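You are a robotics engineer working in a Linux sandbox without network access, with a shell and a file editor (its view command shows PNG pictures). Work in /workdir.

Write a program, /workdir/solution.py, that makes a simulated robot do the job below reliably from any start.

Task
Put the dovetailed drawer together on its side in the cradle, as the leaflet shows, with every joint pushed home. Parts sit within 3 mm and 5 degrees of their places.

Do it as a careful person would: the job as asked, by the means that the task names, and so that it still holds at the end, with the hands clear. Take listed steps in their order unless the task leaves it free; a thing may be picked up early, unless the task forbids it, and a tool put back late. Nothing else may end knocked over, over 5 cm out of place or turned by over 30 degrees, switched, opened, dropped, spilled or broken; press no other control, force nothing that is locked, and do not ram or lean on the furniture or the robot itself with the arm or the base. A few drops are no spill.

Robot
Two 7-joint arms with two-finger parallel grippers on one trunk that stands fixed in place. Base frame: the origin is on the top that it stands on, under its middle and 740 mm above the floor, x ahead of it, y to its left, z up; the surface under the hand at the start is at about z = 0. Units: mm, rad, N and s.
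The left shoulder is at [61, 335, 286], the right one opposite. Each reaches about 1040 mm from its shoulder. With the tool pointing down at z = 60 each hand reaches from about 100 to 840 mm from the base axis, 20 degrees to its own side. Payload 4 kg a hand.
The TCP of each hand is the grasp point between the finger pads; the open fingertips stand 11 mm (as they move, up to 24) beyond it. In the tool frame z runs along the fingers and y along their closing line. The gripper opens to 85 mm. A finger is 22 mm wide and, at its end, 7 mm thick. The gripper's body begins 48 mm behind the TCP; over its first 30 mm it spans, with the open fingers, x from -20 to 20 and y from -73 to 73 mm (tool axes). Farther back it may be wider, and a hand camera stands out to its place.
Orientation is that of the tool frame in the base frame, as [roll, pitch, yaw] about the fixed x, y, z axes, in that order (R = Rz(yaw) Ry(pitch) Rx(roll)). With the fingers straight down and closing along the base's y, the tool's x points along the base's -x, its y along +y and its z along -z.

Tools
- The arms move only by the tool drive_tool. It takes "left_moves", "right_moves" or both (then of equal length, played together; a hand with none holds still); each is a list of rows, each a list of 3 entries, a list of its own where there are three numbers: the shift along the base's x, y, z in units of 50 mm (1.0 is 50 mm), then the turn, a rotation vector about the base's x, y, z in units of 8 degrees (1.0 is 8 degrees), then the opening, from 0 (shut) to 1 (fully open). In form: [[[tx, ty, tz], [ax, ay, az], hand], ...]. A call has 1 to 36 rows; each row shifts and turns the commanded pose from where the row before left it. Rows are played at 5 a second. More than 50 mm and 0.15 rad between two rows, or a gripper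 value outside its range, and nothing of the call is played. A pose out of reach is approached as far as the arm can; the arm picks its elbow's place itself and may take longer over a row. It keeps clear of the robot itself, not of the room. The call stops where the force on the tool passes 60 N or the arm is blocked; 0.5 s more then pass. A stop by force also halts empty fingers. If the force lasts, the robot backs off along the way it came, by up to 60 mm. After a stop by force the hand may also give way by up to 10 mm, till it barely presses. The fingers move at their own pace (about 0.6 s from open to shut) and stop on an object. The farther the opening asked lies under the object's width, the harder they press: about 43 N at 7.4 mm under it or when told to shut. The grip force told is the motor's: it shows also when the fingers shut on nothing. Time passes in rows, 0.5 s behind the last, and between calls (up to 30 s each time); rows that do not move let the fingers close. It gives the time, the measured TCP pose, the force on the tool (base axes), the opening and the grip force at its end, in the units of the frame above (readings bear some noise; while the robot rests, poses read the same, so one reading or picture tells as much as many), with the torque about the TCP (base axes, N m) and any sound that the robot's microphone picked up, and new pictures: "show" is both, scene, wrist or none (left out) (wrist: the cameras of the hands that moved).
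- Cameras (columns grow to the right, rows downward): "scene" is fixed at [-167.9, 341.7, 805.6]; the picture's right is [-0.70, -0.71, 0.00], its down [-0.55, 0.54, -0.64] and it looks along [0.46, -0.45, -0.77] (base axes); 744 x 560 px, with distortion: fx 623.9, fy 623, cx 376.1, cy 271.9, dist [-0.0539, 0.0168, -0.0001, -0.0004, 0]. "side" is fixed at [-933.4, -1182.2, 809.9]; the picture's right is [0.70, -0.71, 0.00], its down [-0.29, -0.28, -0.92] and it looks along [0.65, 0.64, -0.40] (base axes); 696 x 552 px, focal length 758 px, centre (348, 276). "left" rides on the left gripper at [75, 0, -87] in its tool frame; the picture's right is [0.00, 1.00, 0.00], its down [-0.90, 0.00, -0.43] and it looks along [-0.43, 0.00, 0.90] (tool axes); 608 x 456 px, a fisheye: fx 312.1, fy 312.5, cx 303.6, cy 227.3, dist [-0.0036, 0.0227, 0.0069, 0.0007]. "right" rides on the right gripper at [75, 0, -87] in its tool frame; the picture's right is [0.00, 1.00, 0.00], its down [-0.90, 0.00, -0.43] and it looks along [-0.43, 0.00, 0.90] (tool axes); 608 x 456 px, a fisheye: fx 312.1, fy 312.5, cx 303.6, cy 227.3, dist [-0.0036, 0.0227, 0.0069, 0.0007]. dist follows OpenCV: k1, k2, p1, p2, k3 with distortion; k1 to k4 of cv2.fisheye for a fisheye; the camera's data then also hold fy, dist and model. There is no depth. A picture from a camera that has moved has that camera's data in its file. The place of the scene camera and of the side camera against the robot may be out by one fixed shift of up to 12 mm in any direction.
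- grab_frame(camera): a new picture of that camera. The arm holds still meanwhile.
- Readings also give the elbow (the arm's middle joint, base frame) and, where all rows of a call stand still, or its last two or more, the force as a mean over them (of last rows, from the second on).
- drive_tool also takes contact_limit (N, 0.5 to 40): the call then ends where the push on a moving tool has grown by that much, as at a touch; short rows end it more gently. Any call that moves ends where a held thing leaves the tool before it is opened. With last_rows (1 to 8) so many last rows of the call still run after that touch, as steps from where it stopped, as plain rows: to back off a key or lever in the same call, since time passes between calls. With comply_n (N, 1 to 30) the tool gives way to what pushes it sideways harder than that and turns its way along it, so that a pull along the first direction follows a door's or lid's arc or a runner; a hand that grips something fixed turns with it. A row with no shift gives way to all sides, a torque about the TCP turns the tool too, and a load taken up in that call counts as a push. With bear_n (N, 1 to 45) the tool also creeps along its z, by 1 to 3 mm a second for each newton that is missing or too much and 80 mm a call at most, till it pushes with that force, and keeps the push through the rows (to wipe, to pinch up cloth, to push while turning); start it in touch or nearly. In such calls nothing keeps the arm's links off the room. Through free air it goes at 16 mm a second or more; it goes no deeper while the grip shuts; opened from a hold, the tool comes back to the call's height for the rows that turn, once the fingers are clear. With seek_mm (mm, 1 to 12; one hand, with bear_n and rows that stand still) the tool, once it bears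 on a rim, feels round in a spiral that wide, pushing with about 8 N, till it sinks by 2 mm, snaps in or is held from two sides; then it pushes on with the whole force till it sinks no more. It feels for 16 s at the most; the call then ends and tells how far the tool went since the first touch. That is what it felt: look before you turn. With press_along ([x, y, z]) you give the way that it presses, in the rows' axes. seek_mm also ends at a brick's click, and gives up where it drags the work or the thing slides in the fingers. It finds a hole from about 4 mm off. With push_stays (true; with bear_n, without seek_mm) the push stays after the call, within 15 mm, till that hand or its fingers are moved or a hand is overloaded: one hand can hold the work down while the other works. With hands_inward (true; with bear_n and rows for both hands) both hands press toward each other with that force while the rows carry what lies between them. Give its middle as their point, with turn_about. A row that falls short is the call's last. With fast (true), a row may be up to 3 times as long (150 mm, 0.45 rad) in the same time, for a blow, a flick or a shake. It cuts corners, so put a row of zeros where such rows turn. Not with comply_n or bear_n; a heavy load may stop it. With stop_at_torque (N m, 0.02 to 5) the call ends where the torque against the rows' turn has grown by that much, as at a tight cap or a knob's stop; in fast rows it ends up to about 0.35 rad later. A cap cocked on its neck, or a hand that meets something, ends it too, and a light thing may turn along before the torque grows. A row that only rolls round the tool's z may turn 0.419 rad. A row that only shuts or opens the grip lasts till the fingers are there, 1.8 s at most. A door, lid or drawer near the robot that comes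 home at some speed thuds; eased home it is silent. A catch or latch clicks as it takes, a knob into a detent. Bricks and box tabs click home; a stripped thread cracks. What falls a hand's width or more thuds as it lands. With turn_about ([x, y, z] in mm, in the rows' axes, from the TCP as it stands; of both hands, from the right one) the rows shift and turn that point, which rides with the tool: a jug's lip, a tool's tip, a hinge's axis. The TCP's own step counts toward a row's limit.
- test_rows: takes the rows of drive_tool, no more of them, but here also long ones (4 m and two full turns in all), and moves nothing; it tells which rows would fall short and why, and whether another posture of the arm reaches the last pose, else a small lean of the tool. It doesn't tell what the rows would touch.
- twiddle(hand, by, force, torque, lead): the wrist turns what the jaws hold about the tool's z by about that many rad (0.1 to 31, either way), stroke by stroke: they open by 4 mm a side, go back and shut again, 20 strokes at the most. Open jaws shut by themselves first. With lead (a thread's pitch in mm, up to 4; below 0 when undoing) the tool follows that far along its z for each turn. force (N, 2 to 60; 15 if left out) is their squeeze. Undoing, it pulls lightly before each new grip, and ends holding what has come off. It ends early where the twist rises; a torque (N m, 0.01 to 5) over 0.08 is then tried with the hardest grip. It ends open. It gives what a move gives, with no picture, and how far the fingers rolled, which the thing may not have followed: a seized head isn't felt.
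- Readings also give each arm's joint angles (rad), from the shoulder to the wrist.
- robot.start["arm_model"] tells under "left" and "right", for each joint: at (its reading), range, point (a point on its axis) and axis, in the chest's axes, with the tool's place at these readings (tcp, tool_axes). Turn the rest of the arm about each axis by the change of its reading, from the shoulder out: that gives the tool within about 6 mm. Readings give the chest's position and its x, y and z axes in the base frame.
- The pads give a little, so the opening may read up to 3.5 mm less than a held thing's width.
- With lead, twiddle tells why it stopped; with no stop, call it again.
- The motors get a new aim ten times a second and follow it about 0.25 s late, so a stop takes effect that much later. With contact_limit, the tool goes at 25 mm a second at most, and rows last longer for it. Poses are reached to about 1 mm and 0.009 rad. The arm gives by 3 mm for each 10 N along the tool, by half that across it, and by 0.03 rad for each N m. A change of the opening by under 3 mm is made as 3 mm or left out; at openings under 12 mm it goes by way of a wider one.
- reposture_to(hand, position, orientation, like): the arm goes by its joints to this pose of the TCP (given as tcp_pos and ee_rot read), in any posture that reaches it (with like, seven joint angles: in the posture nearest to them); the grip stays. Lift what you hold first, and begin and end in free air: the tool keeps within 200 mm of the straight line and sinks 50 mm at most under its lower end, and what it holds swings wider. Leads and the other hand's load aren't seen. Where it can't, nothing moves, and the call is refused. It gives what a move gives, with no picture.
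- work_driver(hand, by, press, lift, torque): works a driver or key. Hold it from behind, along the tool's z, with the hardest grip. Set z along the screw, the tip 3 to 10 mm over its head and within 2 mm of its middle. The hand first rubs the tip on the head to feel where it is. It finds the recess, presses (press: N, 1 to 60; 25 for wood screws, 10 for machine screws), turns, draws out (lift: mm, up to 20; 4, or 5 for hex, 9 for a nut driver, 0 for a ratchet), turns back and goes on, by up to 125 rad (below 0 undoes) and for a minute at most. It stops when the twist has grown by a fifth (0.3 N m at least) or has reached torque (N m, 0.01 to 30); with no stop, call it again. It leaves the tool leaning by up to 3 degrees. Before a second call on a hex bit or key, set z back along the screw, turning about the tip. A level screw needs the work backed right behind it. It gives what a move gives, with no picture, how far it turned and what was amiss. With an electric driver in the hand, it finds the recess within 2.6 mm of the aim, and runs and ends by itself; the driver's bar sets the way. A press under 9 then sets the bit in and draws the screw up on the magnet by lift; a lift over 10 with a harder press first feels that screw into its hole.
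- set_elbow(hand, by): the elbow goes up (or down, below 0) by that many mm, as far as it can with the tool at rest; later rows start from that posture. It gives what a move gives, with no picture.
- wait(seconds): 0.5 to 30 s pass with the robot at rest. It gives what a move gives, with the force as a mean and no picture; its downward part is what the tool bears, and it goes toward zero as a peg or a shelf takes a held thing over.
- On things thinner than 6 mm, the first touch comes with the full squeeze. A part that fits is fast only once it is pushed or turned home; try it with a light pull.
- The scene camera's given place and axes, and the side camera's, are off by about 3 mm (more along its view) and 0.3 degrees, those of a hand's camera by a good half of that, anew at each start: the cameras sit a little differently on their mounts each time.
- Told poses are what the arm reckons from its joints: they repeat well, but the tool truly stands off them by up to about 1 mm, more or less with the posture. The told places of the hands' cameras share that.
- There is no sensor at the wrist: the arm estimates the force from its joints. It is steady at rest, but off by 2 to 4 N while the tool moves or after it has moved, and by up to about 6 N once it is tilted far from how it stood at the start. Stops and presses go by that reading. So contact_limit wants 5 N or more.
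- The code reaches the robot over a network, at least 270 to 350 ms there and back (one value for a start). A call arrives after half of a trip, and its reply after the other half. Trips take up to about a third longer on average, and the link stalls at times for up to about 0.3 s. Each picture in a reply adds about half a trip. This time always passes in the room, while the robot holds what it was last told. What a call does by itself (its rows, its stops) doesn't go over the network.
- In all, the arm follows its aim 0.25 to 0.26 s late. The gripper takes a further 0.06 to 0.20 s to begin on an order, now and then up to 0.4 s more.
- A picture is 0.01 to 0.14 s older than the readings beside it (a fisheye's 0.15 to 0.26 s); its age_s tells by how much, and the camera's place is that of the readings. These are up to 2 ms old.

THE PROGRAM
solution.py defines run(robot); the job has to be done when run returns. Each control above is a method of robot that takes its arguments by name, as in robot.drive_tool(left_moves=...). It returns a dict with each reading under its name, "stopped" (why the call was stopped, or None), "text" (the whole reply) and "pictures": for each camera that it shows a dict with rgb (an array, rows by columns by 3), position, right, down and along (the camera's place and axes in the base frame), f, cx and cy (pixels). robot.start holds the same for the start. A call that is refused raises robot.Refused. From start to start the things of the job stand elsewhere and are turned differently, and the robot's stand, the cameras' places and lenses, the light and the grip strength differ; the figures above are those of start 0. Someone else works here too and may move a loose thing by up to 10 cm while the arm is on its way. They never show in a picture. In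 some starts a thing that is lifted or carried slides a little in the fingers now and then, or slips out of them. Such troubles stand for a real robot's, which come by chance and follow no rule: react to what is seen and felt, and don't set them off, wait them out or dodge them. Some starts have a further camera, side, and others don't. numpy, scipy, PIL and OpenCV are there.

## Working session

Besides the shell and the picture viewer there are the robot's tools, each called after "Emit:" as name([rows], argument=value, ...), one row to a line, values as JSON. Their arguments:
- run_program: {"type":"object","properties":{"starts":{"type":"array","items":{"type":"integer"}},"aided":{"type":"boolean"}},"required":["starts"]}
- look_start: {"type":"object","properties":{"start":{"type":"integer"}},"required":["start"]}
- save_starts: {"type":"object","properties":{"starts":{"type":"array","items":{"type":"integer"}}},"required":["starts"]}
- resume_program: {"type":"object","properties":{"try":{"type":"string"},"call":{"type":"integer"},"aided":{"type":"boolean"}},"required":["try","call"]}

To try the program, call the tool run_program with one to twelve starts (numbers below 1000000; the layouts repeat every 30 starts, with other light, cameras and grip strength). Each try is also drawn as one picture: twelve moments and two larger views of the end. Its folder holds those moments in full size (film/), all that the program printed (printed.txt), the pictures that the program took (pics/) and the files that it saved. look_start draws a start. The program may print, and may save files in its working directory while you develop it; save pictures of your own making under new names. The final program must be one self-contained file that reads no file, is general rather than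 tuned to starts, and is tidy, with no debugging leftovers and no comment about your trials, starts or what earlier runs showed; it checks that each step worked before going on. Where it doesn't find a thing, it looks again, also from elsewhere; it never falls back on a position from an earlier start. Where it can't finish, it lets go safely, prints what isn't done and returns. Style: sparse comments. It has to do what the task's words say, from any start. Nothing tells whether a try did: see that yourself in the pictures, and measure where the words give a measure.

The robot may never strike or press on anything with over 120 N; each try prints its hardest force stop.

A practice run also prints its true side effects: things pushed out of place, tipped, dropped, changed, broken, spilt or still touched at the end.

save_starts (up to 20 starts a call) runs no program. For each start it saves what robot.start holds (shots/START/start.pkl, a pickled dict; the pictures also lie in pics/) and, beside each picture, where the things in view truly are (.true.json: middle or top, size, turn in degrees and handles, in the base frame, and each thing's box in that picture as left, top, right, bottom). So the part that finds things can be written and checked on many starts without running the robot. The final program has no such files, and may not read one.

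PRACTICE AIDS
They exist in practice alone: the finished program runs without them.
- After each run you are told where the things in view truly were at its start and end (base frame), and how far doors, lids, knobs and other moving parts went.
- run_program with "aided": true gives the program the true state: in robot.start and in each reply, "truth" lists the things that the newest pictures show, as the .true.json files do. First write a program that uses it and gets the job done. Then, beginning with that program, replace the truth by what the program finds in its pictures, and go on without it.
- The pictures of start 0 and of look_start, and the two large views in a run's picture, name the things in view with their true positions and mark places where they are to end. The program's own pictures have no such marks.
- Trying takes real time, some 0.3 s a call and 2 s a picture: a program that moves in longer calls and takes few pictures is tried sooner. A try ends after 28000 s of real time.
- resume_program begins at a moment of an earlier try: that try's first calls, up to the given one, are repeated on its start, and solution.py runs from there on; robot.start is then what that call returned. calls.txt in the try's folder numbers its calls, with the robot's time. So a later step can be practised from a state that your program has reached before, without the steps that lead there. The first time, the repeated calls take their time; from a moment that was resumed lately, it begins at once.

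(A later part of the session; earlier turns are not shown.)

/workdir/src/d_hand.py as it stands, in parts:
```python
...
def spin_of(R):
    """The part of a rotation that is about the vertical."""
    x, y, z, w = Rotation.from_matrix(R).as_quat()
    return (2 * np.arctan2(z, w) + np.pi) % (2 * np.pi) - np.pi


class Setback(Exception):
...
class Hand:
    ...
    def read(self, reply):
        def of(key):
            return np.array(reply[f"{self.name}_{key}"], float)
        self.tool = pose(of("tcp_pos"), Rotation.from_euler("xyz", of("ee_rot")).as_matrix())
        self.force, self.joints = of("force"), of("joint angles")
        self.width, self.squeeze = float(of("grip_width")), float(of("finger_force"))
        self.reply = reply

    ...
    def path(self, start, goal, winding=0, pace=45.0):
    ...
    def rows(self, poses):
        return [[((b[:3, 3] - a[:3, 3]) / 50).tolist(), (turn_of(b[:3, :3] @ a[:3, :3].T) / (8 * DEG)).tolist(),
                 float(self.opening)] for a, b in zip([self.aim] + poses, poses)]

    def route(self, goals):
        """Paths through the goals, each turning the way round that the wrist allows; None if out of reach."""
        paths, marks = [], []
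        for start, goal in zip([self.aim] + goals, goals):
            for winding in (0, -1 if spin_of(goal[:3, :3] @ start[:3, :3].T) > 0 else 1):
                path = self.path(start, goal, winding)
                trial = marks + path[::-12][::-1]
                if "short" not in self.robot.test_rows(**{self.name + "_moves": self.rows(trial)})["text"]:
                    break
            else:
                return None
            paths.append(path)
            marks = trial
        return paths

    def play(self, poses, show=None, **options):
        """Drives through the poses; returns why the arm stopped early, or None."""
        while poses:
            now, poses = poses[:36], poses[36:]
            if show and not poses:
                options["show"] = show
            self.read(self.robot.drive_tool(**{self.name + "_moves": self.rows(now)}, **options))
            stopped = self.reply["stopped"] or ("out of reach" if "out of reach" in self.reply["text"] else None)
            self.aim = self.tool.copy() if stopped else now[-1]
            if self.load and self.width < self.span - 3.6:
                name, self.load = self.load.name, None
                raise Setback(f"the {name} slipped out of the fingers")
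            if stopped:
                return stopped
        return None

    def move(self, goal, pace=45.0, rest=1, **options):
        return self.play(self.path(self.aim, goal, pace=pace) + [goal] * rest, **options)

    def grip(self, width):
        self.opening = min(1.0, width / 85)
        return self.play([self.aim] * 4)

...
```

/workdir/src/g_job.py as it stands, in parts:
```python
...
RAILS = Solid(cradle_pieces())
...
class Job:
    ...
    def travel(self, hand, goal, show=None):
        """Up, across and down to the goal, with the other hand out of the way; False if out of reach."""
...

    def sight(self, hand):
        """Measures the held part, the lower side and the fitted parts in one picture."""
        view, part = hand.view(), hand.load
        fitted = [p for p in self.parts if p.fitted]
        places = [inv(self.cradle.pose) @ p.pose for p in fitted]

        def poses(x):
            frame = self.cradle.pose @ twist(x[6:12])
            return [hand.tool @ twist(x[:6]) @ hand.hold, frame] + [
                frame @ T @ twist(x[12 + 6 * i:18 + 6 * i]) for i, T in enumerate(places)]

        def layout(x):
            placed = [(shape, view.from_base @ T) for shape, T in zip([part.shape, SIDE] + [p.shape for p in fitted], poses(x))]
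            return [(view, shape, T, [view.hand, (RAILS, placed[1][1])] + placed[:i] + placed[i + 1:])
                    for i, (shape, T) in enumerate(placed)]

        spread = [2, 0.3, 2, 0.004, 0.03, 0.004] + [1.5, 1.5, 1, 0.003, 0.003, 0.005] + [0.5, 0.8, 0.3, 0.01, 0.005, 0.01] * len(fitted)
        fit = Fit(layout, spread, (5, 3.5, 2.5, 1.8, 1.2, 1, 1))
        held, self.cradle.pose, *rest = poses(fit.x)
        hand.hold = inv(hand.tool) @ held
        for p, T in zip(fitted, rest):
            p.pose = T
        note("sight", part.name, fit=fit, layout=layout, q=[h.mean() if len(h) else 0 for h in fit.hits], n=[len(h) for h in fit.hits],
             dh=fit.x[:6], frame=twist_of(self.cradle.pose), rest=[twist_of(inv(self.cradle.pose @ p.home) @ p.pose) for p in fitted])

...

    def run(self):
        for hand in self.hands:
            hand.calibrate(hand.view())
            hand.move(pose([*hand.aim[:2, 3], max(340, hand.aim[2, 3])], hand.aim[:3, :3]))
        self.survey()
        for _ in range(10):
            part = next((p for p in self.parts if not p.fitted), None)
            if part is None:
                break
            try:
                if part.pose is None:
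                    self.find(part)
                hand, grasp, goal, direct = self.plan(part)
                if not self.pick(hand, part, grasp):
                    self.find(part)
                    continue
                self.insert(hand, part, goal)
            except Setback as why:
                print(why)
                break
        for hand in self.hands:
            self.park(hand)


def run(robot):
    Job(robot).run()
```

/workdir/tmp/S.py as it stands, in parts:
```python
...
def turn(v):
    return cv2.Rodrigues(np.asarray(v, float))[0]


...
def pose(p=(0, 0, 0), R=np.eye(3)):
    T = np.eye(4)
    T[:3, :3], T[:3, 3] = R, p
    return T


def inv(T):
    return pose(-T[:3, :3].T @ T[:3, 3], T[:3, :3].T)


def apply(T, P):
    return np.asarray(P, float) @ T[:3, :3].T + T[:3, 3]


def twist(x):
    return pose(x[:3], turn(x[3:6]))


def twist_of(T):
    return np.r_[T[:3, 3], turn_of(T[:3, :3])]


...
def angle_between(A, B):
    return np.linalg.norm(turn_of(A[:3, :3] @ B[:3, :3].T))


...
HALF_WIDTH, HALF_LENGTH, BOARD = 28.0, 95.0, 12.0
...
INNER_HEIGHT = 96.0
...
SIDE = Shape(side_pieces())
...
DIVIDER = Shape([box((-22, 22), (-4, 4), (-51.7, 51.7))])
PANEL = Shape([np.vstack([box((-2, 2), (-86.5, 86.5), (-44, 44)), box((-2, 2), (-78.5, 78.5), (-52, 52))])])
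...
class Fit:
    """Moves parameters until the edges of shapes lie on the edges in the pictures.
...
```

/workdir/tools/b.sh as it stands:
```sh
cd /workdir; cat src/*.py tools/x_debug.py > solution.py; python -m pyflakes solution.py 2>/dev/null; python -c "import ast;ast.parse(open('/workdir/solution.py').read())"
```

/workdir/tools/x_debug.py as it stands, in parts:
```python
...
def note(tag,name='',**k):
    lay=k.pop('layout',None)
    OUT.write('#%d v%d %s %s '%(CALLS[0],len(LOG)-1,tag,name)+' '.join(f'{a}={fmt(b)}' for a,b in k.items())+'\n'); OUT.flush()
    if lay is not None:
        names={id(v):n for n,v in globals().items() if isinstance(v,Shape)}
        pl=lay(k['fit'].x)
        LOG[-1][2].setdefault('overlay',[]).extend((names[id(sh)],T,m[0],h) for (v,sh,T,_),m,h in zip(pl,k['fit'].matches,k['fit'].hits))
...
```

```bash
cd /workdir; python - <<'E'
import pickle,numpy as np
from scipy.spatial.transform import Rotation as Ro
np.set_printoptions(precision=1,suppress=True,linewidth=250)
L=pickle.load(open('runs/007_start0/log.pkl','rb'))
p0,R0=L[0][1],L[0][2]
P=np.array([l[1]-p0 for l in L]); C=np.array([l[0] for l in L]); W=np.array([Ro.from_matrix(l[2]@R0.T).as_rotvec()*1e3 for l in L])
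for k,(a,b) in enumerate([(0,31),(30,61),(60,106)]):
    print('axis',k); print(' cmd',C[a:b,k]); 
    for j in range(3): print(' p',j,P[a:b,j])
for k,(a,b) in enumerate([(105,126),(125,146),(145,176)]):
    print('rot',k); print(' cmd',C[a:b,3+k]*1e3); print(' w',W[a:b,k]); print(' x',P[a:b,0]); print(' y',P[a:b,1])
E
```

```text
axis 0
 cmd [0.  0.1 0.3 0.4 0.6 0.8 0.9 1.1 1.2 1.3 1.5 1.6 1.8 1.9 2.1 2.2 2.4 2.5 2.7 2.8 3.  3.1 3.3 3.4 3.6 3.7 3.9 4.  4.2 4.3 4.5]
 p 0 [0.  0.4 0.4 0.4 0.4 0.4 0.4 0.4 1.4 1.4 1.4 1.4 1.4 1.4 2.2 2.2 2.9 2.9 2.9 2.9 2.9 2.9 2.9 2.9 2.9 2.9 2.9 2.9 3.3 3.3 3.3]
 p 1 [ 0.   0.2  0.2  0.2  0.2  0.2  0.2  0.2  0.4  0.4  0.4  0.4  0.4  0.4 -0.5 -0.4  0.4  0.4  0.4  0.4  0.4  0.4  0.4  0.4  0.4  0.4  0.4  0.4 -0.5 -0.5 -0.5]
 p 2 [ 0.   0.3  0.3  0.4  0.3  0.3  0.3  0.3  0.4  0.4  0.4  0.4  0.4  0.4 -0.1  0.   0.2  0.2  0.2  0.2  0.2  0.2  0.2  0.2  0.2  0.2  0.2  0.2  0.1  0.1  0.1]
axis 1
 cmd [0.  0.1 0.3 0.4 0.6 0.8 0.9 1.1 1.2 1.3 1.5 1.6 1.8 1.9 2.1 2.2 2.4 2.5 2.7 2.8 3.  3.1 3.3 3.4 3.6 3.7 3.9 4.  4.2 4.3 4.5]
 p 0 [3.3 4.3 4.3 4.3 4.3 4.3 4.3 3.3 3.3 3.3 3.3 3.3 3.3 3.3 3.3 4.1 4.1 4.1 4.1 4.1 4.1 3.2 3.2 3.2 3.2 3.2 3.2 3.2 3.2 4.  4. ]
 p 1 [-0.5  0.4  0.4  0.4  0.4  0.4  0.4  1.1  1.1  1.1  1.1  1.1  1.1  1.1  1.1  1.6  1.6  1.6  1.6  1.6  1.6  2.5  2.5  2.5  2.5  2.5  2.5  2.5  2.5  3.3  3.2]
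 p 2 [ 0.1 -0.1  0.   0.   0.   0.   0.   0.1  0.1  0.1  0.1  0.1  0.1  0.1  0.1  0.2  0.2  0.2  0.2  0.2  0.2  0.2  0.2  0.2  0.2  0.2  0.2  0.2  0.2  0.1  0.1]
axis 2
 cmd [0.  0.1 0.3 0.4 0.6 0.8 0.9 1.1 1.2 1.3 1.5 1.6 1.8 1.9 2.1 2.2 2.4 2.5 2.7 2.8 3.  3.1 3.3 3.4 3.6 3.7 3.9 4.  4.2 4.3 4.5 4.3 4.2 4.  3.9 3.7 3.6 3.4 3.3 3.1 3.  2.8 2.7 2.5 2.4 2.2]
 p 0 [4.  4.  4.  4.  4.  4.  4.1 4.1 4.1 4.1 4.1 4.1 4.1 4.1 4.1 3.8 3.8 3.8 3.8 3.9 3.9 3.9 3.9 3.9 3.9 3.9 3.9 3.9 3.9 3.8 3.8 3.8 3.8 3.8 3.8 3.6 3.7 3.7 3.7 3.7 3.7 3.7 3.7 3.7 3.7 3.8]
 p 1 [3.2 3.2 3.2 3.2 3.2 3.2 3.1 3.1 3.1 3.1 3.1 3.1 3.1 3.1 3.1 3.  3.  3.  3.  3.1 3.1 3.1 3.1 3.1 3.1 3.1 3.1 3.1 3.1 3.  3.  3.  3.  3.  3.  3.2 3.2 3.2 3.2 3.2 3.2 3.2 3.2 3.2 3.2 3. ]
 p 2 [0.1 0.1 0.1 0.1 0.1 0.1 1.1 1.1 1.1 1.1 1.1 1.1 1.1 1.1 1.1 1.5 1.5 1.5 1.5 2.5 2.5 2.5 2.5 2.5 2.5 2.5 2.5 2.5 2.5 3.2 3.2 3.2 3.2 3.2 3.2 2.2 2.2 2.2 2.2 2.2 2.2 2.2 2.2 2.2 2.2 1.2]
rot 0
 cmd [ 0.   1.5  3.   4.5  6.   7.5  9.  10.5 12.  13.5 15.  16.5 18.  19.5 21.  22.5 24.  25.5 27.  28.5 30. ]
 w [ 0.   0.   0.   6.8  6.8 13.3 13.3 13.3 13.3 13.3 13.3 19.5 19.5 25.  25.  25.  25.  25.  25.  30.6 30.6]
 x [3.8 3.9 3.8 3.8 3.8 3.9 4.  4.  3.9 3.9 4.  3.9 3.9 3.9 3.9 3.9 3.9 3.9 3.9 3.9 3.8]
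 y [3.  3.  3.1 2.9 3.  3.1 3.1 3.1 3.1 3.1 3.1 3.1 3.  3.  3.  3.  3.  3.  3.  2.9 2.9]
rot 1
 cmd [ 0.   1.5  3.   4.5  6.   7.5  9.  10.5 12.  13.5 15.  16.5 18.  19.5 21.  22.5 24.  25.5 27.  28.5 30. ]
 w [-8.  -0.2 -1.2 -1.2  5.   5.   5.   5.   5.  11.5 11.5 11.5 17.6 17.6 17.6 17.6 17.6 24.4 24.4 24.4 28.7]
 x [3.8 3.9 3.9 3.9 3.9 4.  4.  4.  4.  4.  4.  4.  4.1 4.1 4.1 4.1 4.1 4.1 4.1 4.1 4.2]
 y [2.9 2.8 2.9 2.8 2.9 2.9 2.9 2.9 2.9 2.8 2.8 2.8 2.9 2.9 2.9 2.9 2.9 2.8 2.8 2.8 2.9]
rot 2
 cmd [ 0.   1.5  3.   4.5  6.   7.5  9.  10.5 12.  13.5 15.  16.5 18.  19.5 21.  22.5 24.  25.5 27.  28.5 30.  28.5 27.  25.5 24.  22.5 21.  19.5 18.  16.5 15. ]
 w [-1.6 -1.6 -1.6 -1.6 -1.6  7.4  7.4  7.4  7.4  7.4 16.4 16.4 16.4 16.4 16.4 16.4 25.4 25.4 25.4 25.4 25.4 25.4 25.4 25.4 25.4 25.4 25.4 16.4 16.4 16.4 16.4]
 x [4.2 4.2 4.2 4.2 4.2 4.2 4.2 4.2 4.2 4.2 4.2 4.2 4.2 4.2 4.2 4.2 4.  4.  4.  4.  4.  4.  4.  4.  4.  4.  4.  4.  4.  4.  4. ]
 y [2.9 2.9 2.9 2.9 2.9 2.9 2.9 2.9 2.9 2.9 2.9 2.9 2.9 2.9 2.9 2.9 2.8 2.7 2.7 2.7 2.7 2.7 2.7 2.7 2.7 2.7 2.7 2.7 2.7 2.7 2.7]
```

```bash
cd /workdir; python - <<'E'
s=open('src/g_job.py').read()
a=s.index("    def sight(self"); b=s.index("    def run(self):")
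s=s[:a]+'''    def sight(self, hand, slack=0.0):
        """Measures the lower side, the fitted parts and the held part against each other in one picture."""
        view, fitted, held = hand.view(), [p for p in self.parts if p.fitted], [hand.load] if hand.load else []
        shapes = [SIDE] + [p.shape for p in fitted + held]

        def poses(x):
            frame, *rest = [twist(part) for part in x.reshape(-1, 6)]
            frame = self.cradle.pose @ frame
            return [frame] + [frame @ p.home @ T for p, T in zip(fitted, rest)] + [hand.tool @ rest[-1] @ hand.hold for _ in held]

        def layout(x):
            placed = [(shape, view.from_base @ T) for shape, T in zip(shapes, poses(x))]
            return [(view, shape, T, [view.hand, (RAILS, placed[0][1])] + placed[:i] + placed[i + 1:])
                    for i, (shape, T) in enumerate(placed)]

        spread = [2, 2, 1.5, 0.003, 0.003, 0.005] + [0.5, 1, 0.4, 0.015, 0.008, 0.01] * len(fitted) \\
            + [0.2 + slack, 0.2, 0.2 + slack, 0.003, 0.002 + slack / 60, 0.003] * len(held)
        start = np.r_[twist_of(inv(self.cradle.pose) @ self.frame), np.zeros(len(spread) - 6)]
        fit = Fit(layout, spread, (6, 4, 3, 2, 1.4, 1, 1), start)
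        self.frame, *rest = poses(fit.x)
        for part, T, hits in zip(fitted + held, rest, fit.hits[1:]):
            part.pose, part.seen = T, hits.sum() / (len(hits) + 5)
        if held:
            hand.hold = inv(hand.tool) @ hand.load.pose
        note("sight", held and held[0].name, fit=fit, layout=layout, q=[h.mean() if len(h) else 0 for h in fit.hits], n=[len(h) for h in fit.hits],
             x=list(fit.x.reshape(-1, 6)))

    def seat(self, part):
        """Where the part has to go; the bottom and the upper side follow the front and the back."""
        T = part.home
        if part.half[1] > 50:
            level = (0, 0, INNER_HEIGHT / 2)
            a, b = (apply(inv(self.frame) @ end.pose, level) - apply(end.home, level) for end in self.parts[:2])
            T = pose((a + b) / 2 * (1, 1, 0), turn((b - a)[0] / (2 * HALF_LENGTH - BOARD) * Z)) @ T
        return pose((self.frame @ T)[:3, 3], turn(spin_of((self.frame @ T)[:3, :3]) * Z))

    def insert(self, hand, part, goal):
        flip = min(part.alike, key=lambda f: angle_between(self.cradle.pose @ part.home @ f, goal))
        hand.hold, self.frame = hand.hold @ flip, self.cradle.pose
        wide = part.half[1] > 50
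        aside = (-45, 0) if wide else (0, -np.sign(part.home[1, 3]) * 22)
        sweep = np.array((0, 1.2) if part.shape is DIVIDER else (1.2, 0.5))

        def over(height, offset=(0, 0)):
            return self.seat(part) @ pose([*offset, height]) @ inv(hand.hold)

        def error():
            return twist_of(inv(self.seat(part)) @ hand.tool @ hand.hold)

        def wiggle(top, bottom, sweep, sink=0.3):
            heights = np.arange(top, bottom, -sink)
            k = np.arange(len(heights))
            offsets = sweep * np.sin(np.c_[k * np.pi / 3, k * np.pi / 3 if sweep[0] < sweep[1] else k * np.pi / 8])
            stop = hand.play([over(h, o) for h, o in zip(heights, offsets)] + [over(bottom)], contact_limit=12)
            note("wiggle", part.name, to=bottom, error=error(), force=hand.force, stop=bool(stop))
            return not stop and error()[2] < bottom + 2.5

        if not self.travel(hand, over(part.entry + 45, aside), "wrist"):
            raise Setback("the cradle is out of reach")
        for attempt in range(4):
            if attempt:
                hand.move(over(part.entry + 45), pace=8, rest=0)
                hand.move(over(part.entry + 45, aside), rest=2, show="wrist")
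            self.sight(hand, 2)
            hand.move(over(part.entry + 45), rest=0)
            hand.move(over(part.entry + 5), pace=8, rest=2, show="wrist", contact_limit=10)
            self.sight(hand)
            hand.move(over(part.entry + 3), rest=2)
            note("hover", part.name, error=error())
            if not wiggle(part.entry + 2, part.entry - (22 if part.shape is PANEL else 4), sweep * (1 + 0.2 * attempt)):
                continue
            if part.shape is PANEL:
                self.sight(hand)
            if wide:
                stop = hand.move(over(6.5), pace=3, contact_limit=12)
                note("down", part.name, error=error(), force=hand.force, stop=bool(stop))
                if stop or not wiggle(6.5, 0.5, np.array((1.0, 0)) if part.shape is PANEL else np.array((0.4, 1.0))):
                    continue
            hand.move(over(0), pace=2, contact_limit=14)
            hand.move(over(-5), pace=2, rest=2)
            note("press", part.name, error=error(), force=hand.force)
            if error()[2] < 2:
                break
        else:
            raise Setback(f"the {part.name} doesn't go in")
        part.fitted = True
        self.release(hand)
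        self.sight(hand)

    def release(self, hand):
        hand.load = None
        hand.grip(hand.span + 12)
        hand.move(hand.aim @ pose(-80 * Z), pace=20, rest=2, show="wrist")

'''+s[b:]
open('src/g_job.py','w').write(s)
s=open('src/d_hand.py').read()
a=s.index("    def route("); b=s.index("    def play(")
s=s[:a]+'''    def reaches(self, paths):
        marks = [T for path in paths for T in path[::-12][::-1]]
        return "short" not in self.robot.test_rows(**{self.name + "_moves": self.rows(marks)})["text"]

    def route(self, goals):
        """Paths through the goals, each turning the way round that the wrist allows; None if out of reach."""
        legs = list(zip([self.aim] + goals, goals))
        paths = [self.path(*leg) for leg in legs]
        if self.reaches(paths):
            return paths
        for i, (start, goal) in enumerate(legs):
            if not self.reaches(paths[:i + 1]):
                spin = spin_of(goal[:3, :3] @ start[:3, :3].T)
                paths[i] = self.path(start, goal, -np.sign(spin))
                if abs(spin) < 0.02 or not self.reaches(paths[:i + 1]):
                    return None
        return paths

'''+s[b:]
open('src/d_hand.py','w').write(s)
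E
bash tools/b.sh
```

```text
(no output)
```

Emit:
run_program(starts=[61,66,62,69,77,85], aided=true)

```text
start 61: the program ran to its end; ended at 305 s after 147 calls; force stops 0; side effects: dovetail bottom is still touched; picture: runs/013_start61/film.png
truly, at the start (base frame, mm): drawer front middle [184.0, 120.0, 60.0], turned -105.0 degrees; drawer back middle [458.0, 223.0, 68.0], turned -7.0 degrees; drawer bottom middle [307.0, -101.0, 60.0], turned 15.0 degrees; divider middle [359.0, 234.0, 60.0], turned -7.0 degrees; divider middle [409.0, 228.0, 60.0], turned -7.0 degrees; upper drawer side middle [218.0, -283.0, 15.0], turned -113.0 degrees; drawer leaflet middle [577.0, -86.0, 133.0], turned -89.0 degrees; slim diamond middle [470.0, 425.0, 10.0], turned -83.0 degrees; carton leaflet middle [631.0, 405.0, 133.0], turned 90.0 degrees; slim diamond middle [375.0, 472.0, 10.0], turned -86.0 degrees; slotted block middle [384.0, 231.0, 15.0], turned -7.0 degrees; slim diamond middle [470.0, 520.0, 10.0], turned -99.0 degrees; panel block middle [308.0, -103.0, 15.0], turned -75.0 degrees; slim diamond middle [280.0, 425.0, 10.0], turned -96.0 degrees; lower drawer side middle [320.0, 70.0, 15.0], turned -90.0 degrees; slim diamond middle [280.0, 520.0, 10.0], turned -82.0 degrees
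truly, at the end (base frame, mm): drawer front middle [295.0, 63.0, 71.0], turned -82.0 degrees; drawer back middle [326.0, -145.0, 100.0], turned -81.0 degrees; drawer bottom middle [315.0, 451.0, 322.0], turned 0.0 degrees; divider middle [359.0, 234.0, 60.0], turned -7.0 degrees; divider middle [409.0, 228.0, 60.0], turned -7.0 degrees; upper drawer side middle [218.0, -283.0, 15.0], turned -113.0 degrees; slim diamond middle [280.0, 425.0, 10.0], turned -96.0 degrees; slim diamond middle [280.0, 520.0, 10.0], turned -82.0 degrees; slim diamond middle [375.0, 472.0, 10.0], turned -86.0 degrees; slim diamond middle [470.0, 425.0, 10.0], turned -83.0 degrees; slim diamond middle [470.0, 520.0, 10.0], turned -99.0 degrees; slotted block middle [384.0, 231.0, 15.0], turned -7.0 degrees; ten-sided frame middle [335.0, 700.0, 12.0], turned -90.0 degrees; carton leaflet middle [631.0, 405.0, 133.0], turned 90.0 degrees
the bottom doesn't go in
fitted [1, 1, 0, 0, 0, 0] calls 147 views 34

start 66: the program ran to its end; ended at 751 s after 851 calls; force stops 1, the hardest at 60 N; side effects: dovetail side a tipped; picture: runs/013_start66/film.png
truly, at the start (base frame, mm): drawer front middle [432.0, 89.0, 60.0], turned 151.0 degrees; drawer back middle [421.0, 202.0, 68.0], turned -7.0 degrees; drawer bottom middle [382.0, -170.0, 60.0], turned -27.0 degrees; divider middle [322.0, 214.0, 60.0], turned -7.0 degrees; divider middle [371.0, 208.0, 60.0], turned -7.0 degrees; upper drawer side middle [273.0, -389.0, 6.0], turned 136.0 degrees; carton leaflet middle [631.0, 355.0, 133.0], turned 90.0 degrees; drawer leaflet middle [620.0, -118.0, 133.0], turned -98.0 degrees; panel block middle [381.0, -172.0, 15.0], turned -117.0 degrees; slim diamond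 middle [470.0, 375.0, 10.0], turned -83.0 degrees; slotted block middle [346.0, 211.0, 15.0], turned -7.0 degrees; board rest middle [370.0, -275.0, 7.0], turned -90.0 degrees; slim diamond middle [375.0, 422.0, 10.0], turned -86.0 degrees; slim diamond middle [470.0, 470.0, 10.0], turned -99.0 degrees; slim diamond middle [280.0, 375.0, 10.0], turned -96.0 degrees; lower drawer side middle [320.0, 20.0, 15.0], turned -90.0 degrees
truly, at the end (base frame, mm): drawer front middle [420.0, 121.0, 36.0], turned -85.0 degrees; drawer back middle [419.0, -73.0, 36.0], turned -91.0 degrees; drawer bottom middle [424.0, 19.0, 16.0], turned -92.0 degrees; divider middle [235.0, 50.0, 30.0], turned -102.0 degrees; divider middle [313.0, -3.0, 61.0], turned -90.0 degrees; upper drawer side middle [212.0, -365.0, 6.0], turned 136.0 degrees; board rest middle [370.0, -275.0, 7.0], turned -90.0 degrees; panel block middle [381.0, -172.0, 15.0], turned -117.0 degrees; lower drawer side middle [366.0, 18.0, 43.0], turned -90.0 degrees; drawer leaflet middle [620.0, -118.0, 133.0], turned -98.0 degrees
the front is nowhere to be seen
fitted [0, 0, 0, 0, 0, 0] calls 851 views 59

start 62: the program ran to its end; ended at 136 s after 117 calls; force stops 0; side effects: none; picture: runs/013_start62/film.png
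truly, at the start (base frame, mm): drawer front middle [139.0, 143.0, 60.0], turned -131.0 degrees; drawer back middle [428.0, 287.0, 68.0], turned 9.0 degrees; drawer bottom middle [252.0, -154.0, 60.0], turned 9.0 degrees; divider middle [330.0, 271.0, 60.0], turned 9.0 degrees; divider middle [379.0, 279.0, 60.0], turned 9.0 degrees; upper drawer side middle [290.0, -347.0, 10.0], turned 93.0 degrees; drawer leaflet middle [604.0, -215.0, 133.0], turned -92.0 degrees; slotted block middle [354.0, 275.0, 15.0], turned 9.0 degrees; lower drawer side middle [320.0, 20.0, 15.0], turned -90.0 degrees; slim diamond middle [280.0, 375.0, 10.0], turned -96.0 degrees; slim diamond middle [470.0, 375.0, 10.0], turned -83.0 degrees; slim diamond middle [375.0, 422.0, 10.0], turned -86.0 degrees; carton leaflet middle [631.0, 355.0, 133.0], turned 90.0 degrees; panel block middle [252.0, -157.0, 15.0], turned -81.0 degrees; slim diamond middle [280.0, 470.0, 10.0], turned -82.0 degrees; slim diamond middle [470.0, 470.0, 10.0], turned -99.0 degrees
truly, at the end (base frame, mm): drawer front middle [319.0, 117.0, 69.0], turned -90.0 degrees; drawer back middle [428.0, 287.0, 68.0], turned 9.0 degrees; drawer bottom middle [252.0, -154.0, 60.0], turned 9.0 degrees; divider middle [330.0, 271.0, 60.0], turned 9.0 degrees; divider middle [379.0, 279.0, 60.0], turned 9.0 degrees; upper drawer side middle [290.0, -347.0, 10.0], turned 93.0 degrees; slim diamond middle [280.0, 470.0, 10.0], turned -82.0 degrees; slim diamond middle [280.0, 375.0, 10.0], turned -96.0 degrees; slim diamond middle [375.0, 422.0, 10.0], turned -86.0 degrees; slim diamond middle [470.0, 470.0, 10.0], turned -99.0 degrees; slotted block middle [354.0, 275.0, 15.0], turned 9.0 degrees; slim diamond middle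 [470.0, 375.0, 10.0], turned -83.0 degrees; ten-sided frame middle [335.0, 650.0, 12.0], turned -90.0 degrees; board rest middle [301.0, -292.0, 7.0], turned -124.0 degrees; carton leaflet middle [631.0, 355.0, 133.0], turned 90.0 degrees
there is no way to take hold of the back
fitted [1, 0, 0, 0, 0, 0] calls 117 views 17

start 69: the program ran to its end; ended at 407 s after 219 calls; force stops 0; side effects: dovetail side a tipped; dovetail divider is still touched; picture: runs/013_start69/film.png
truly, at the start (base frame, mm): drawer front middle [414.0, 63.0, 60.0], turned 31.0 degrees; drawer back middle [395.0, 214.0, 68.0], turned 4.0 degrees; drawer bottom middle [337.0, -227.0, 60.0], turned -13.0 degrees; divider middle [296.0, 208.0, 60.0], turned 4.0 degrees; divider middle [346.0, 211.0, 60.0], turned 4.0 degrees; upper drawer side middle [326.0, -429.0, 13.0], turned -38.0 degrees; drawer leaflet middle [573.0, -193.0, 133.0], turned -90.0 degrees; slotted block middle [321.0, 209.0, 15.0], turned 4.0 degrees; carton leaflet middle [581.0, 305.0, 133.0], turned 90.0 degrees; slim diamond middle [420.0, 325.0, 10.0], turned -83.0 degrees; panel block middle [337.0, -230.0, 15.0], turned -103.0 degrees; slim diamond middle [325.0, 372.0, 10.0], turned -86.0 degrees; lower drawer side middle [270.0, -30.0, 15.0], turned -90.0 degrees; slim diamond middle [230.0, 325.0, 10.0], turned -96.0 degrees; slim diamond middle [420.0, 420.0, 10.0], turned -99.0 degrees; board rest middle [299.0, -376.0, 7.0], turned -83.0 degrees
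truly, at the end (base frame, mm): drawer front middle [302.0, 70.0, 43.0], turned -77.0 degrees; drawer back middle [332.0, -119.0, 43.0], turned -81.0 degrees; drawer bottom middle [319.0, -30.0, 24.0], turned -80.0 degrees; divider middle [293.0, -1.0, 78.0], turned 91.0 degrees; divider middle [306.0, 450.0, 341.0], turned 90.0 degrees; upper drawer side middle [326.0, -429.0, 13.0], turned -38.0 degrees; slim diamond middle [230.0, 420.0, 10.0], turned -82.0 degrees; slim diamond middle [325.0, 372.0, 10.0], turned -86.0 degrees; slim diamond middle [420.0, 420.0, 10.0], turned -99.0 degrees; slim diamond middle [230.0, 325.0, 10.0], turned -96.0 degrees; ten-sided frame middle [285.0, 600.0, 12.0], turned -90.0 degrees; board rest middle [299.0, -376.0, 7.0], turned -83.0 degrees; slim diamond middle [420.0, 325.0, 10.0], turned -83.0 degrees; slotted block middle [316.0, 209.0, 15.0], turned 3.0 degrees; carton leaflet middle [581.0, 305.0, 133.0], turned 90.0 degrees
the second divider doesn't go in
fitted [1, 1, 1, 1, 0, 0] calls 219 views 53

start 77: the program ran to its end; ended at 57 s after 30 calls; force stops 0; side effects: none; picture: runs/013_start77/film.png
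truly, at the start (base frame, mm): drawer front middle [419.0, 142.0, 60.0], turned 14.0 degrees; drawer back middle [402.0, 336.0, 68.0], turned 11.0 degrees; drawer bottom middle [361.0, -115.0, 60.0], turned 38.0 degrees; divider middle [303.0, 317.0, 60.0], turned 11.0 degrees; divider middle [353.0, 327.0, 60.0], turned 11.0 degrees; upper drawer side middle [295.0, -324.0, 6.0], turned -156.0 degrees; carton leaflet middle [581.0, 405.0, 133.0], turned 90.0 degrees; drawer leaflet middle [572.0, -74.0, 133.0], turned -92.0 degrees; panel block middle [363.0, -117.0, 15.0], turned -52.0 degrees; slim diamond middle [420.0, 425.0, 10.0], turned -83.0 degrees; lower drawer side middle [270.0, 70.0, 15.0], turned -90.0 degrees; slim diamond middle [420.0, 520.0, 10.0], turned -99.0 degrees; board rest middle [320.0, -225.0, 7.0], turned -90.0 degrees; slim diamond middle [325.0, 472.0, 10.0], turned -86.0 degrees; slotted block middle [328.0, 322.0, 15.0], turned 11.0 degrees; slim diamond middle [230.0, 425.0, 10.0], turned -96.0 degrees
truly, at the end (base frame, mm): drawer front middle [419.0, 142.0, 60.0], turned 14.0 degrees; drawer back middle [402.0, 336.0, 68.0], turned 11.0 degrees; drawer bottom middle [361.0, -115.0, 60.0], turned 38.0 degrees; divider middle [303.0, 317.0, 60.0], turned 11.0 degrees; divider middle [353.0, 327.0, 60.0], turned 11.0 degrees; upper drawer side middle [295.0, -324.0, 6.0], turned -156.0 degrees; slim diamond middle [325.0, 472.0, 10.0], turned -86.0 degrees; slim diamond middle [230.0, 425.0, 10.0], turned -96.0 degrees; slim diamond middle [230.0, 520.0, 10.0], turned -82.0 degrees; slotted block middle [328.0, 322.0, 15.0], turned 11.0 degrees; slim diamond middle [420.0, 425.0, 10.0], turned -83.0 degrees; slim diamond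 middle [420.0, 520.0, 10.0], turned -99.0 degrees; carton leaflet middle [581.0, 405.0, 133.0], turned 90.0 degrees; ten-sided frame middle [285.0, 700.0, 12.0], turned -90.0 degrees
there is no way to take hold of the front
fitted [0, 0, 0, 0, 0, 0] calls 30 views 10

start 85: the program ran to its end; ended at 90 s after 52 calls; force stops 0; side effects: dovetail front is still touched; picture: runs/013_start85/film.png
truly, at the start (base frame, mm): drawer front middle [409.0, -21.0, 60.0], turned -4.0 degrees; drawer back middle [340.0, 195.0, 68.0], turned -18.0 degrees; drawer bottom middle [327.0, -196.0, 60.0], turned 24.0 degrees; divider middle [245.0, 227.0, 60.0], turned -18.0 degrees; divider middle [293.0, 211.0, 60.0], turned -18.0 degrees; upper drawer side middle [321.0, -365.0, 14.0], turned 127.0 degrees; drawer leaflet middle [587.0, -135.0, 133.0], turned -89.0 degrees; carton leaflet middle [581.0, 305.0, 133.0], turned 90.0 degrees; slim diamond middle [420.0, 325.0, 10.0], turned -83.0 degrees; panel block middle [328.0, -198.0, 15.0], turned -66.0 degrees; slotted block middle [269.0, 219.0, 15.0], turned -18.0 degrees; slim diamond middle [325.0, 372.0, 10.0], turned -86.0 degrees; lower drawer side middle [270.0, -30.0, 15.0], turned -90.0 degrees; slim diamond middle [420.0, 420.0, 10.0], turned -99.0 degrees; slim diamond middle [230.0, 325.0, 10.0], turned -96.0 degrees; board rest middle [320.0, -325.0, 7.0], turned -90.0 degrees
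truly, at the end (base frame, mm): drawer front middle [299.0, -512.0, 312.0], turned -90.0 degrees; drawer back middle [340.0, 195.0, 68.0], turned -18.0 degrees; drawer bottom middle [327.0, -196.0, 60.0], turned 24.0 degrees; divider middle [245.0, 227.0, 60.0], turned -18.0 degrees; divider middle [293.0, 211.0, 60.0], turned -18.0 degrees; upper drawer side middle [321.0, -365.0, 14.0], turned 127.0 degrees; slim diamond middle [230.0, 420.0, 10.0], turned -82.0 degrees; slim diamond middle [325.0, 372.0, 10.0], turned -86.0 degrees; slim diamond middle [420.0, 420.0, 10.0], turned -99.0 degrees; slim diamond middle [230.0, 325.0, 10.0], turned -96.0 degrees; ten-sided frame middle [285.0, 600.0, 12.0], turned -90.0 degrees; slim diamond middle [420.0, 325.0, 10.0], turned -83.0 degrees; board rest middle [320.0, -325.0, 7.0], turned -90.0 degrees; slotted block middle [269.0, 219.0, 15.0], turned -18.0 degrees; carton leaflet middle [581.0, 305.0, 133.0], turned 90.0 degrees
the cradle is out of reach
fitted [0, 0, 0, 0, 0, 0] calls 52 views 12
```

```bash
cd /workdir; ls; ls src tools; wc -l src/*.py tools/*; ls runs | tail -20
```

```text
pics
runs
shots
solution.py
src
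start0
tmp
tools
src:
a_geom.py
b_parts.py
c_fit.py
d_hand.py
e_find.py
f_plan.py
g_job.py

tools:
b.sh
base.py
cam.py
dbg.py
dump.py
e1.py
list.py
load.py
logs.py
mont.py
ov.py
t1.py
t10.py
t11.py
t12.py
t2.py
t3.py
t4.py
t5.py
t6.py
t7.py
t8.py
t9.py
x1.py
x2.py
x_common.py
x_debug.py
  136 src/a_geom.py
  108 src/b_parts.py
  129 src/c_fit.py
  112 src/d_hand.py
  262 src/e_find.py
   88 src/f_plan.py
  303 src/g_job.py
    1 tools/b.sh
   37 tools/base.py
   35 tools/cam.py
   45 tools/dbg.py
    4 tools/dump.py
   19 tools/e1.py
   21 tools/list.py
    5 tools/load.py
   17 tools/logs.py
   13 tools/mont.py
   13 tools/ov.py
   22 tools/t1.py
   14 tools/t10.py
   19 tools/t11.py
   10 tools/t12.py
   25 tools/t2.py
   15 tools/t3.py
   46 tools/t4.py
    8 tools/t5.py
   11 tools/t6.py
   11 tools/t7.py
    6 tools/t8.py
   17 tools/t9.py
   26 tools/x1.py
   17 tools/x2.py
   21 tools/x_common.py
   55 tools/x_debug.py
 1671 total
010_start0
010_start1
011_start33
011_start38
011_start40
011_start43
011_start45
011_start50
011_start52
011_start54
011_start56
011_start58
012_start61
012_start66
013_start61
013_start62
013_start66
013_start69
013_start77
013_start85
```

```bash
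cd /workdir; cat src/a_geom.py src/b_parts.py
```

```text
"""Assembles the dovetailed drawer on its side in the cradle (mm, rad, N)."""
import functools
import itertools

import cv2
import numpy as np
from scipy import ndimage
from scipy.spatial import ConvexHull, cKDTree
from scipy.spatial.transform import Rotation

X, Y, Z = np.eye(3)
DEG = np.pi / 180


# ---------------------------------------------------------------- poses

def unit(v):
    return v / (np.linalg.norm(v, axis=-1, keepdims=True) + 1e-12)


def turn(v):
    return cv2.Rodrigues(np.asarray(v, float))[0]


def turn_of(R):
    return Rotation.from_matrix(R).as_rotvec()


def pose(p=(0, 0, 0), R=np.eye(3)):
    T = np.eye(4)
    T[:3, :3], T[:3, 3] = R, p
    return T


def inv(T):
    return pose(-T[:3, :3].T @ T[:3, 3], T[:3, :3].T)


def apply(T, P):
    return np.asarray(P, float) @ T[:3, :3].T + T[:3, 3]


def twist(x):
    return pose(x[:3], turn(x[3:6]))


def twist_of(T):
    return np.r_[T[:3, 3], turn_of(T[:3, :3])]


def shifted(T, d):
    return pose(d) @ T


def angle_between(A, B):
    return np.linalg.norm(turn_of(A[:3, :3] @ B[:3, :3].T))


def heading(v):
    return np.arctan2(v[1], v[0])


# ---------------------------------------------------------------- solids

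def box(x, y, z):
    return np.array(list(itertools.product(x, y, z)), float)


def prism(outline, z):
    return np.array([(x, y, h) for x, y in outline for h in z], float)


class Solid:
    """A union of convex pieces, each given by its corners."""

    def __init__(self, pieces):
        self.pieces = [np.asarray(p, float) for p in pieces]
        self.hulls = [ConvexHull(p) for p in self.pieces]
        faces = [np.unique(np.round(h.equations, 5), axis=0) for h in self.hulls]
        most = max(map(len, faces))
        self.faces = np.array([np.resize(f, (most, 4)) for f in faces], np.float32)
        self.corners = np.vstack(self.pieces)

    def gaps(self, P):
        """Distance (at least) from each point to the solid; negative inside."""
        P = np.asarray(P, np.float32)
        out = np.full(len(P), np.inf, np.float32)
        for f in self.faces:
            np.minimum(out, (f[:, :3] @ P.T + f[:, 3:]).max(0), out=out)
        return out

    def entry(self, eye, P):
        """Fraction of the way from the eye to each point at which the solid is met."""
        way = (np.asarray(P) - eye).astype(np.float32).T
        first = np.full(len(P), np.inf, np.float32)
        for f in self.faces:
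            rate = f[:, :3] @ way
            rate[np.abs(rate) < 1e-6] = 1e-6
            t = -(f[:, :3] @ eye.astype(np.float32) + f[:, 3])[:, None] / rate
            enter = np.where(rate < 0, t, 0).max(0)
            leave = np.where(rate > 0, t, np.inf).min(0)
            np.minimum(first, np.where(enter < leave, enter, np.inf), out=first)
        return first


class Shape(Solid):
    """A solid with sample points along its true edges and on its skin."""

    def __init__(self, pieces, step=2.0, round_pieces=()):
        super().__init__(list(pieces) + list(round_pieces))
        points, along, line = [], [], []
        for corners, hull in zip(pieces, self.hulls):
            for i, others in enumerate(hull.neighbors):
                for j in others[others > i]:
                    if hull.equations[i, :3] @ hull.equations[j, :3] > 0.999:
                        continue
                    a, b = corners[np.intersect1d(hull.simplices[i], hull.simplices[j])]
                    length = np.linalg.norm(b - a)
                    if length < 2.4:
                        continue
                    n = max(1, int((length - 1) / (step if length > 20 else 0.75 * step)))
                    s = (0.5 + (length - 1) * (np.arange(n) + 0.5) / n) / length
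                    points.append(a + s[:, None] * (b - a))
                    along.append(np.tile(unit(b - a), (n, 1)))
                    line.append(np.full(n, len(line)))
        P, T, line = np.vstack(points), np.vstack(along), np.concatenate(line)
        u = unit(np.cross(T, [0.31, 0.57, 0.76]))
        angles = np.arange(24) * np.pi / 12
        ring = np.cos(angles)[:, None, None] * u + np.sin(angles)[:, None, None] * np.cross(T, u)
        outside = self.gaps((P + 0.1 * ring).reshape(-1, 3)).reshape(24, -1) > 1e-4
        keep = (outside.sum(0) > 2) & (np.abs(outside.sum(0) - 12) > 1)
        for i, j in sorted(cKDTree(np.hstack([P, 9 * np.abs(T)])).query_pairs(0.3 * step)):
            if keep[i] and np.linalg.norm(np.cross(P[j] - P[i], T[i])) < 0.05:
                keep[j] = False
        self.points, self.along, self.line = P[keep], T[keep], line[keep]
        self.outward = unit((ring * outside[..., None]).sum(0))[keep]


# ---------------------------------------------------------------- the parts
# Every part's frame is at its middle, with the axes that it has in the finished
# drawer: x toward the bottom panel, y toward the front, z up.

HALF_WIDTH, HALF_LENGTH, BOARD = 28.0, 95.0, 12.0
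SHOULDER = HALF_LENGTH - BOARD
INNER_HEIGHT = 96.0
PIN_LENGTH = 11.5
GROOVE, GROOVE_DEPTH = (16.7, 21.3), 4.3
HOUSING, HOUSING_WIDTH = 27.7, 8.6
PLAY, TAPER = 0.3, 2.0
FRONT_PINS = [(-28, -21.9), (-12.0, -5.2), (5.2, 12.0), (21.9, 28)]
BACK_PINS = [(-28, -20.5), (-4.5, 4.5), (20.5, 28)]


def side_pieces():
    low, floor, top = -BOARD / 2, BOARD / 2 - GROOVE_DEPTH, BOARD / 2
    end = SHOULDER - PLAY
    pieces = [box((-HALF_WIDTH, HALF_WIDTH), (-end, end), (low, floor)),
              box((GROOVE[1], HALF_WIDTH), (-end, end), (floor, top))]
    near, far = HOUSING - HOUSING_WIDTH / 2, HOUSING + HOUSING_WIDTH / 2
    for y in ((-end, -far), (-near, near), (far, end)):
        pieces.append(box((-HALF_WIDTH, GROOVE[0]), y, (floor, top)))
    for sign, pins in ((1, FRONT_PINS), (-1, BACK_PINS)):
        pieces.append(box(GROOVE, (sign * (end - 0.8), sign * end), (floor, top)))
        for (_, a), (b, _) in zip(pins, pins[1:]):
            a, b = a + PLAY, b - PLAY
            pieces.append(prism([(a, sign * end), (b, sign * end), (b + TAPER, sign * HALF_LENGTH),
                                 (a - TAPER, sign * HALF_LENGTH)], (low, top)))
    return pieces


def end_pieces(pins, sign):
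    """The front (sign 1) or the back (sign -1)."""
    outer, inner = sign * BOARD / 2, -sign * BOARD / 2
    floor, h = inner + sign * GROOVE_DEPTH, INNER_HEIGHT / 2
    pieces = [box((-HALF_WIDTH, GROOVE[0]), (inner, outer), (-h, h)),
              box(GROOVE, (floor, outer), (-h, h)),
              box((GROOVE[1], HALF_WIDTH), (inner, outer), (-h, h))]
    for a, b in pins:
        narrow = (a + TAPER * (a > -HALF_WIDTH), b - TAPER * (b < HALF_WIDTH))
        outline = [(a, inner), (b, inner), (narrow[1], outer), (narrow[0], outer)]
        pieces += [prism(outline, (up * h, up * (h + PIN_LENGTH - 0.15))) for up in (1, -1)]
    return pieces


def knob_pieces():
    def rings(*profile):
        return np.array([(r * np.cos(a), y, r * np.sin(a)) for y, r in profile for a in np.arange(8) * np.pi / 4])
    return [rings((6, 3.5), (15, 3.5)), rings((14, 4), (18, 9.5), (22, 9.5), (25, 4))]


def cradle_pieces():
    z = -15.0
    return [box((-47, 47), (-124, 124), (z, z + 9)),
            box((-40.5, -28.4), (-95.4, 95.4), (z + 9, z + 17)), box((28.4, 40.5), (-95.4, 95.4), (z + 9, z + 17)),
            box((-40.5, 40.5), (-107.5, -95.4), (z + 9, z + 17)), box((-40.5, 40.5), (95.4, 107.5), (z + 9, z + 17))]


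def block_pieces(width, *cuts):
    cuts, across = [-x for x in cuts[::-1]] + list(cuts), (-width / 2, width / 2)
    return [box(cuts[::len(cuts) - 1], across, (-15, -7))] + [box(x, across, (-7, 15)) for x in zip(cuts[::2], cuts[1::2])]


SIDE = Shape(side_pieces())
UPPER = Shape([p * (1, 1, -1) for p in side_pieces()])
CRADLE = Shape(side_pieces() + cradle_pieces())
FRONT = Shape(end_pieces(FRONT_PINS, 1), round_pieces=knob_pieces())
BACK = Shape(end_pieces(BACK_PINS, -1))
DIVIDER = Shape([box((-22, 22), (-4, 4), (-51.7, 51.7))])
PANEL = Shape([np.vstack([box((-2, 2), (-86.5, 86.5), (-44, 44)), box((-2, 2), (-78.5, 78.5), (-52, 52))])])
BLOCK = Shape(block_pieces(75, 19.5, 30.5, 67.5, 82.5, 100), step=3)
PANEL_BLOCK = Shape(block_pieces(120, 3.3, 27.5), step=3)
REST = Shape([box((-58, 58), (-7, 7), (-7, 0))] + [box(x, (-34, 34), (-7, 7)) for x in ((-72, -58), (58, 72))], step=3)


# ---------------------------------------------------------------- the hand, in its tool frame

def finger_advance(width):
    """How much farther out the fingers stand at this opening than when wide open."""
    return np.sqrt(57.0 ** 2 - (width / 2 - 7.2) ** 2) - 44.7


def pad_pieces(width):
    outline = [(x * a, z + finger_advance(width)) for x, z in ((11, -27), (11, 7), (7, 11)) for a in (1, -1)]
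    return [np.array([(x, side * (width / 2 + y), z) for x, z in outline for y in across])
            for side in (1, -1) for across in [(0.0, 6.5)]]


def hand_pieces(width):
    w, a = width / 2, finger_advance(width)
    pieces = pad_pieces(width)
    for side in (1, -1):
        link = [(14, w - 1, a - 27), (14, w + 14, a - 26), (14, w + 31, a - 33), (14, max(w + 33, 66), -62),
                (20, w - 4, a - 46), (20, 4, -80), (20, 60, -100), (20, w + 12, a - 44)]
        pieces += [box((-8, 8), (side * (w + 5), side * (w + 12)), (a - 27, a)),
                   np.array([(s * x, side * y, z) for x, y, z in link for s in (1, -1)])]
    ring = [(np.cos(t), np.sin(t)) for t in np.arange(12) * np.pi / 6]
    pieces.append(np.vstack([box((-16, 16), (-19, 19), (-49, -50)), box((-30, 30), (-30, 30), (-66, -67)),
                             prism(np.multiply(ring, 39), (-100, -140))]))
    return pieces


WRIST_PIECES = [prism([(47 * np.cos(t), 47 * np.sin(t)) for t in np.arange(12) * np.pi / 6], (-140, -330)),
                box((30, 97), (-20, 20), (-127, -76)), box((30, 88), (-47, 47), (-180, -138)),
                box((-62, -30), (-15, 15), (-118, -73))]
```

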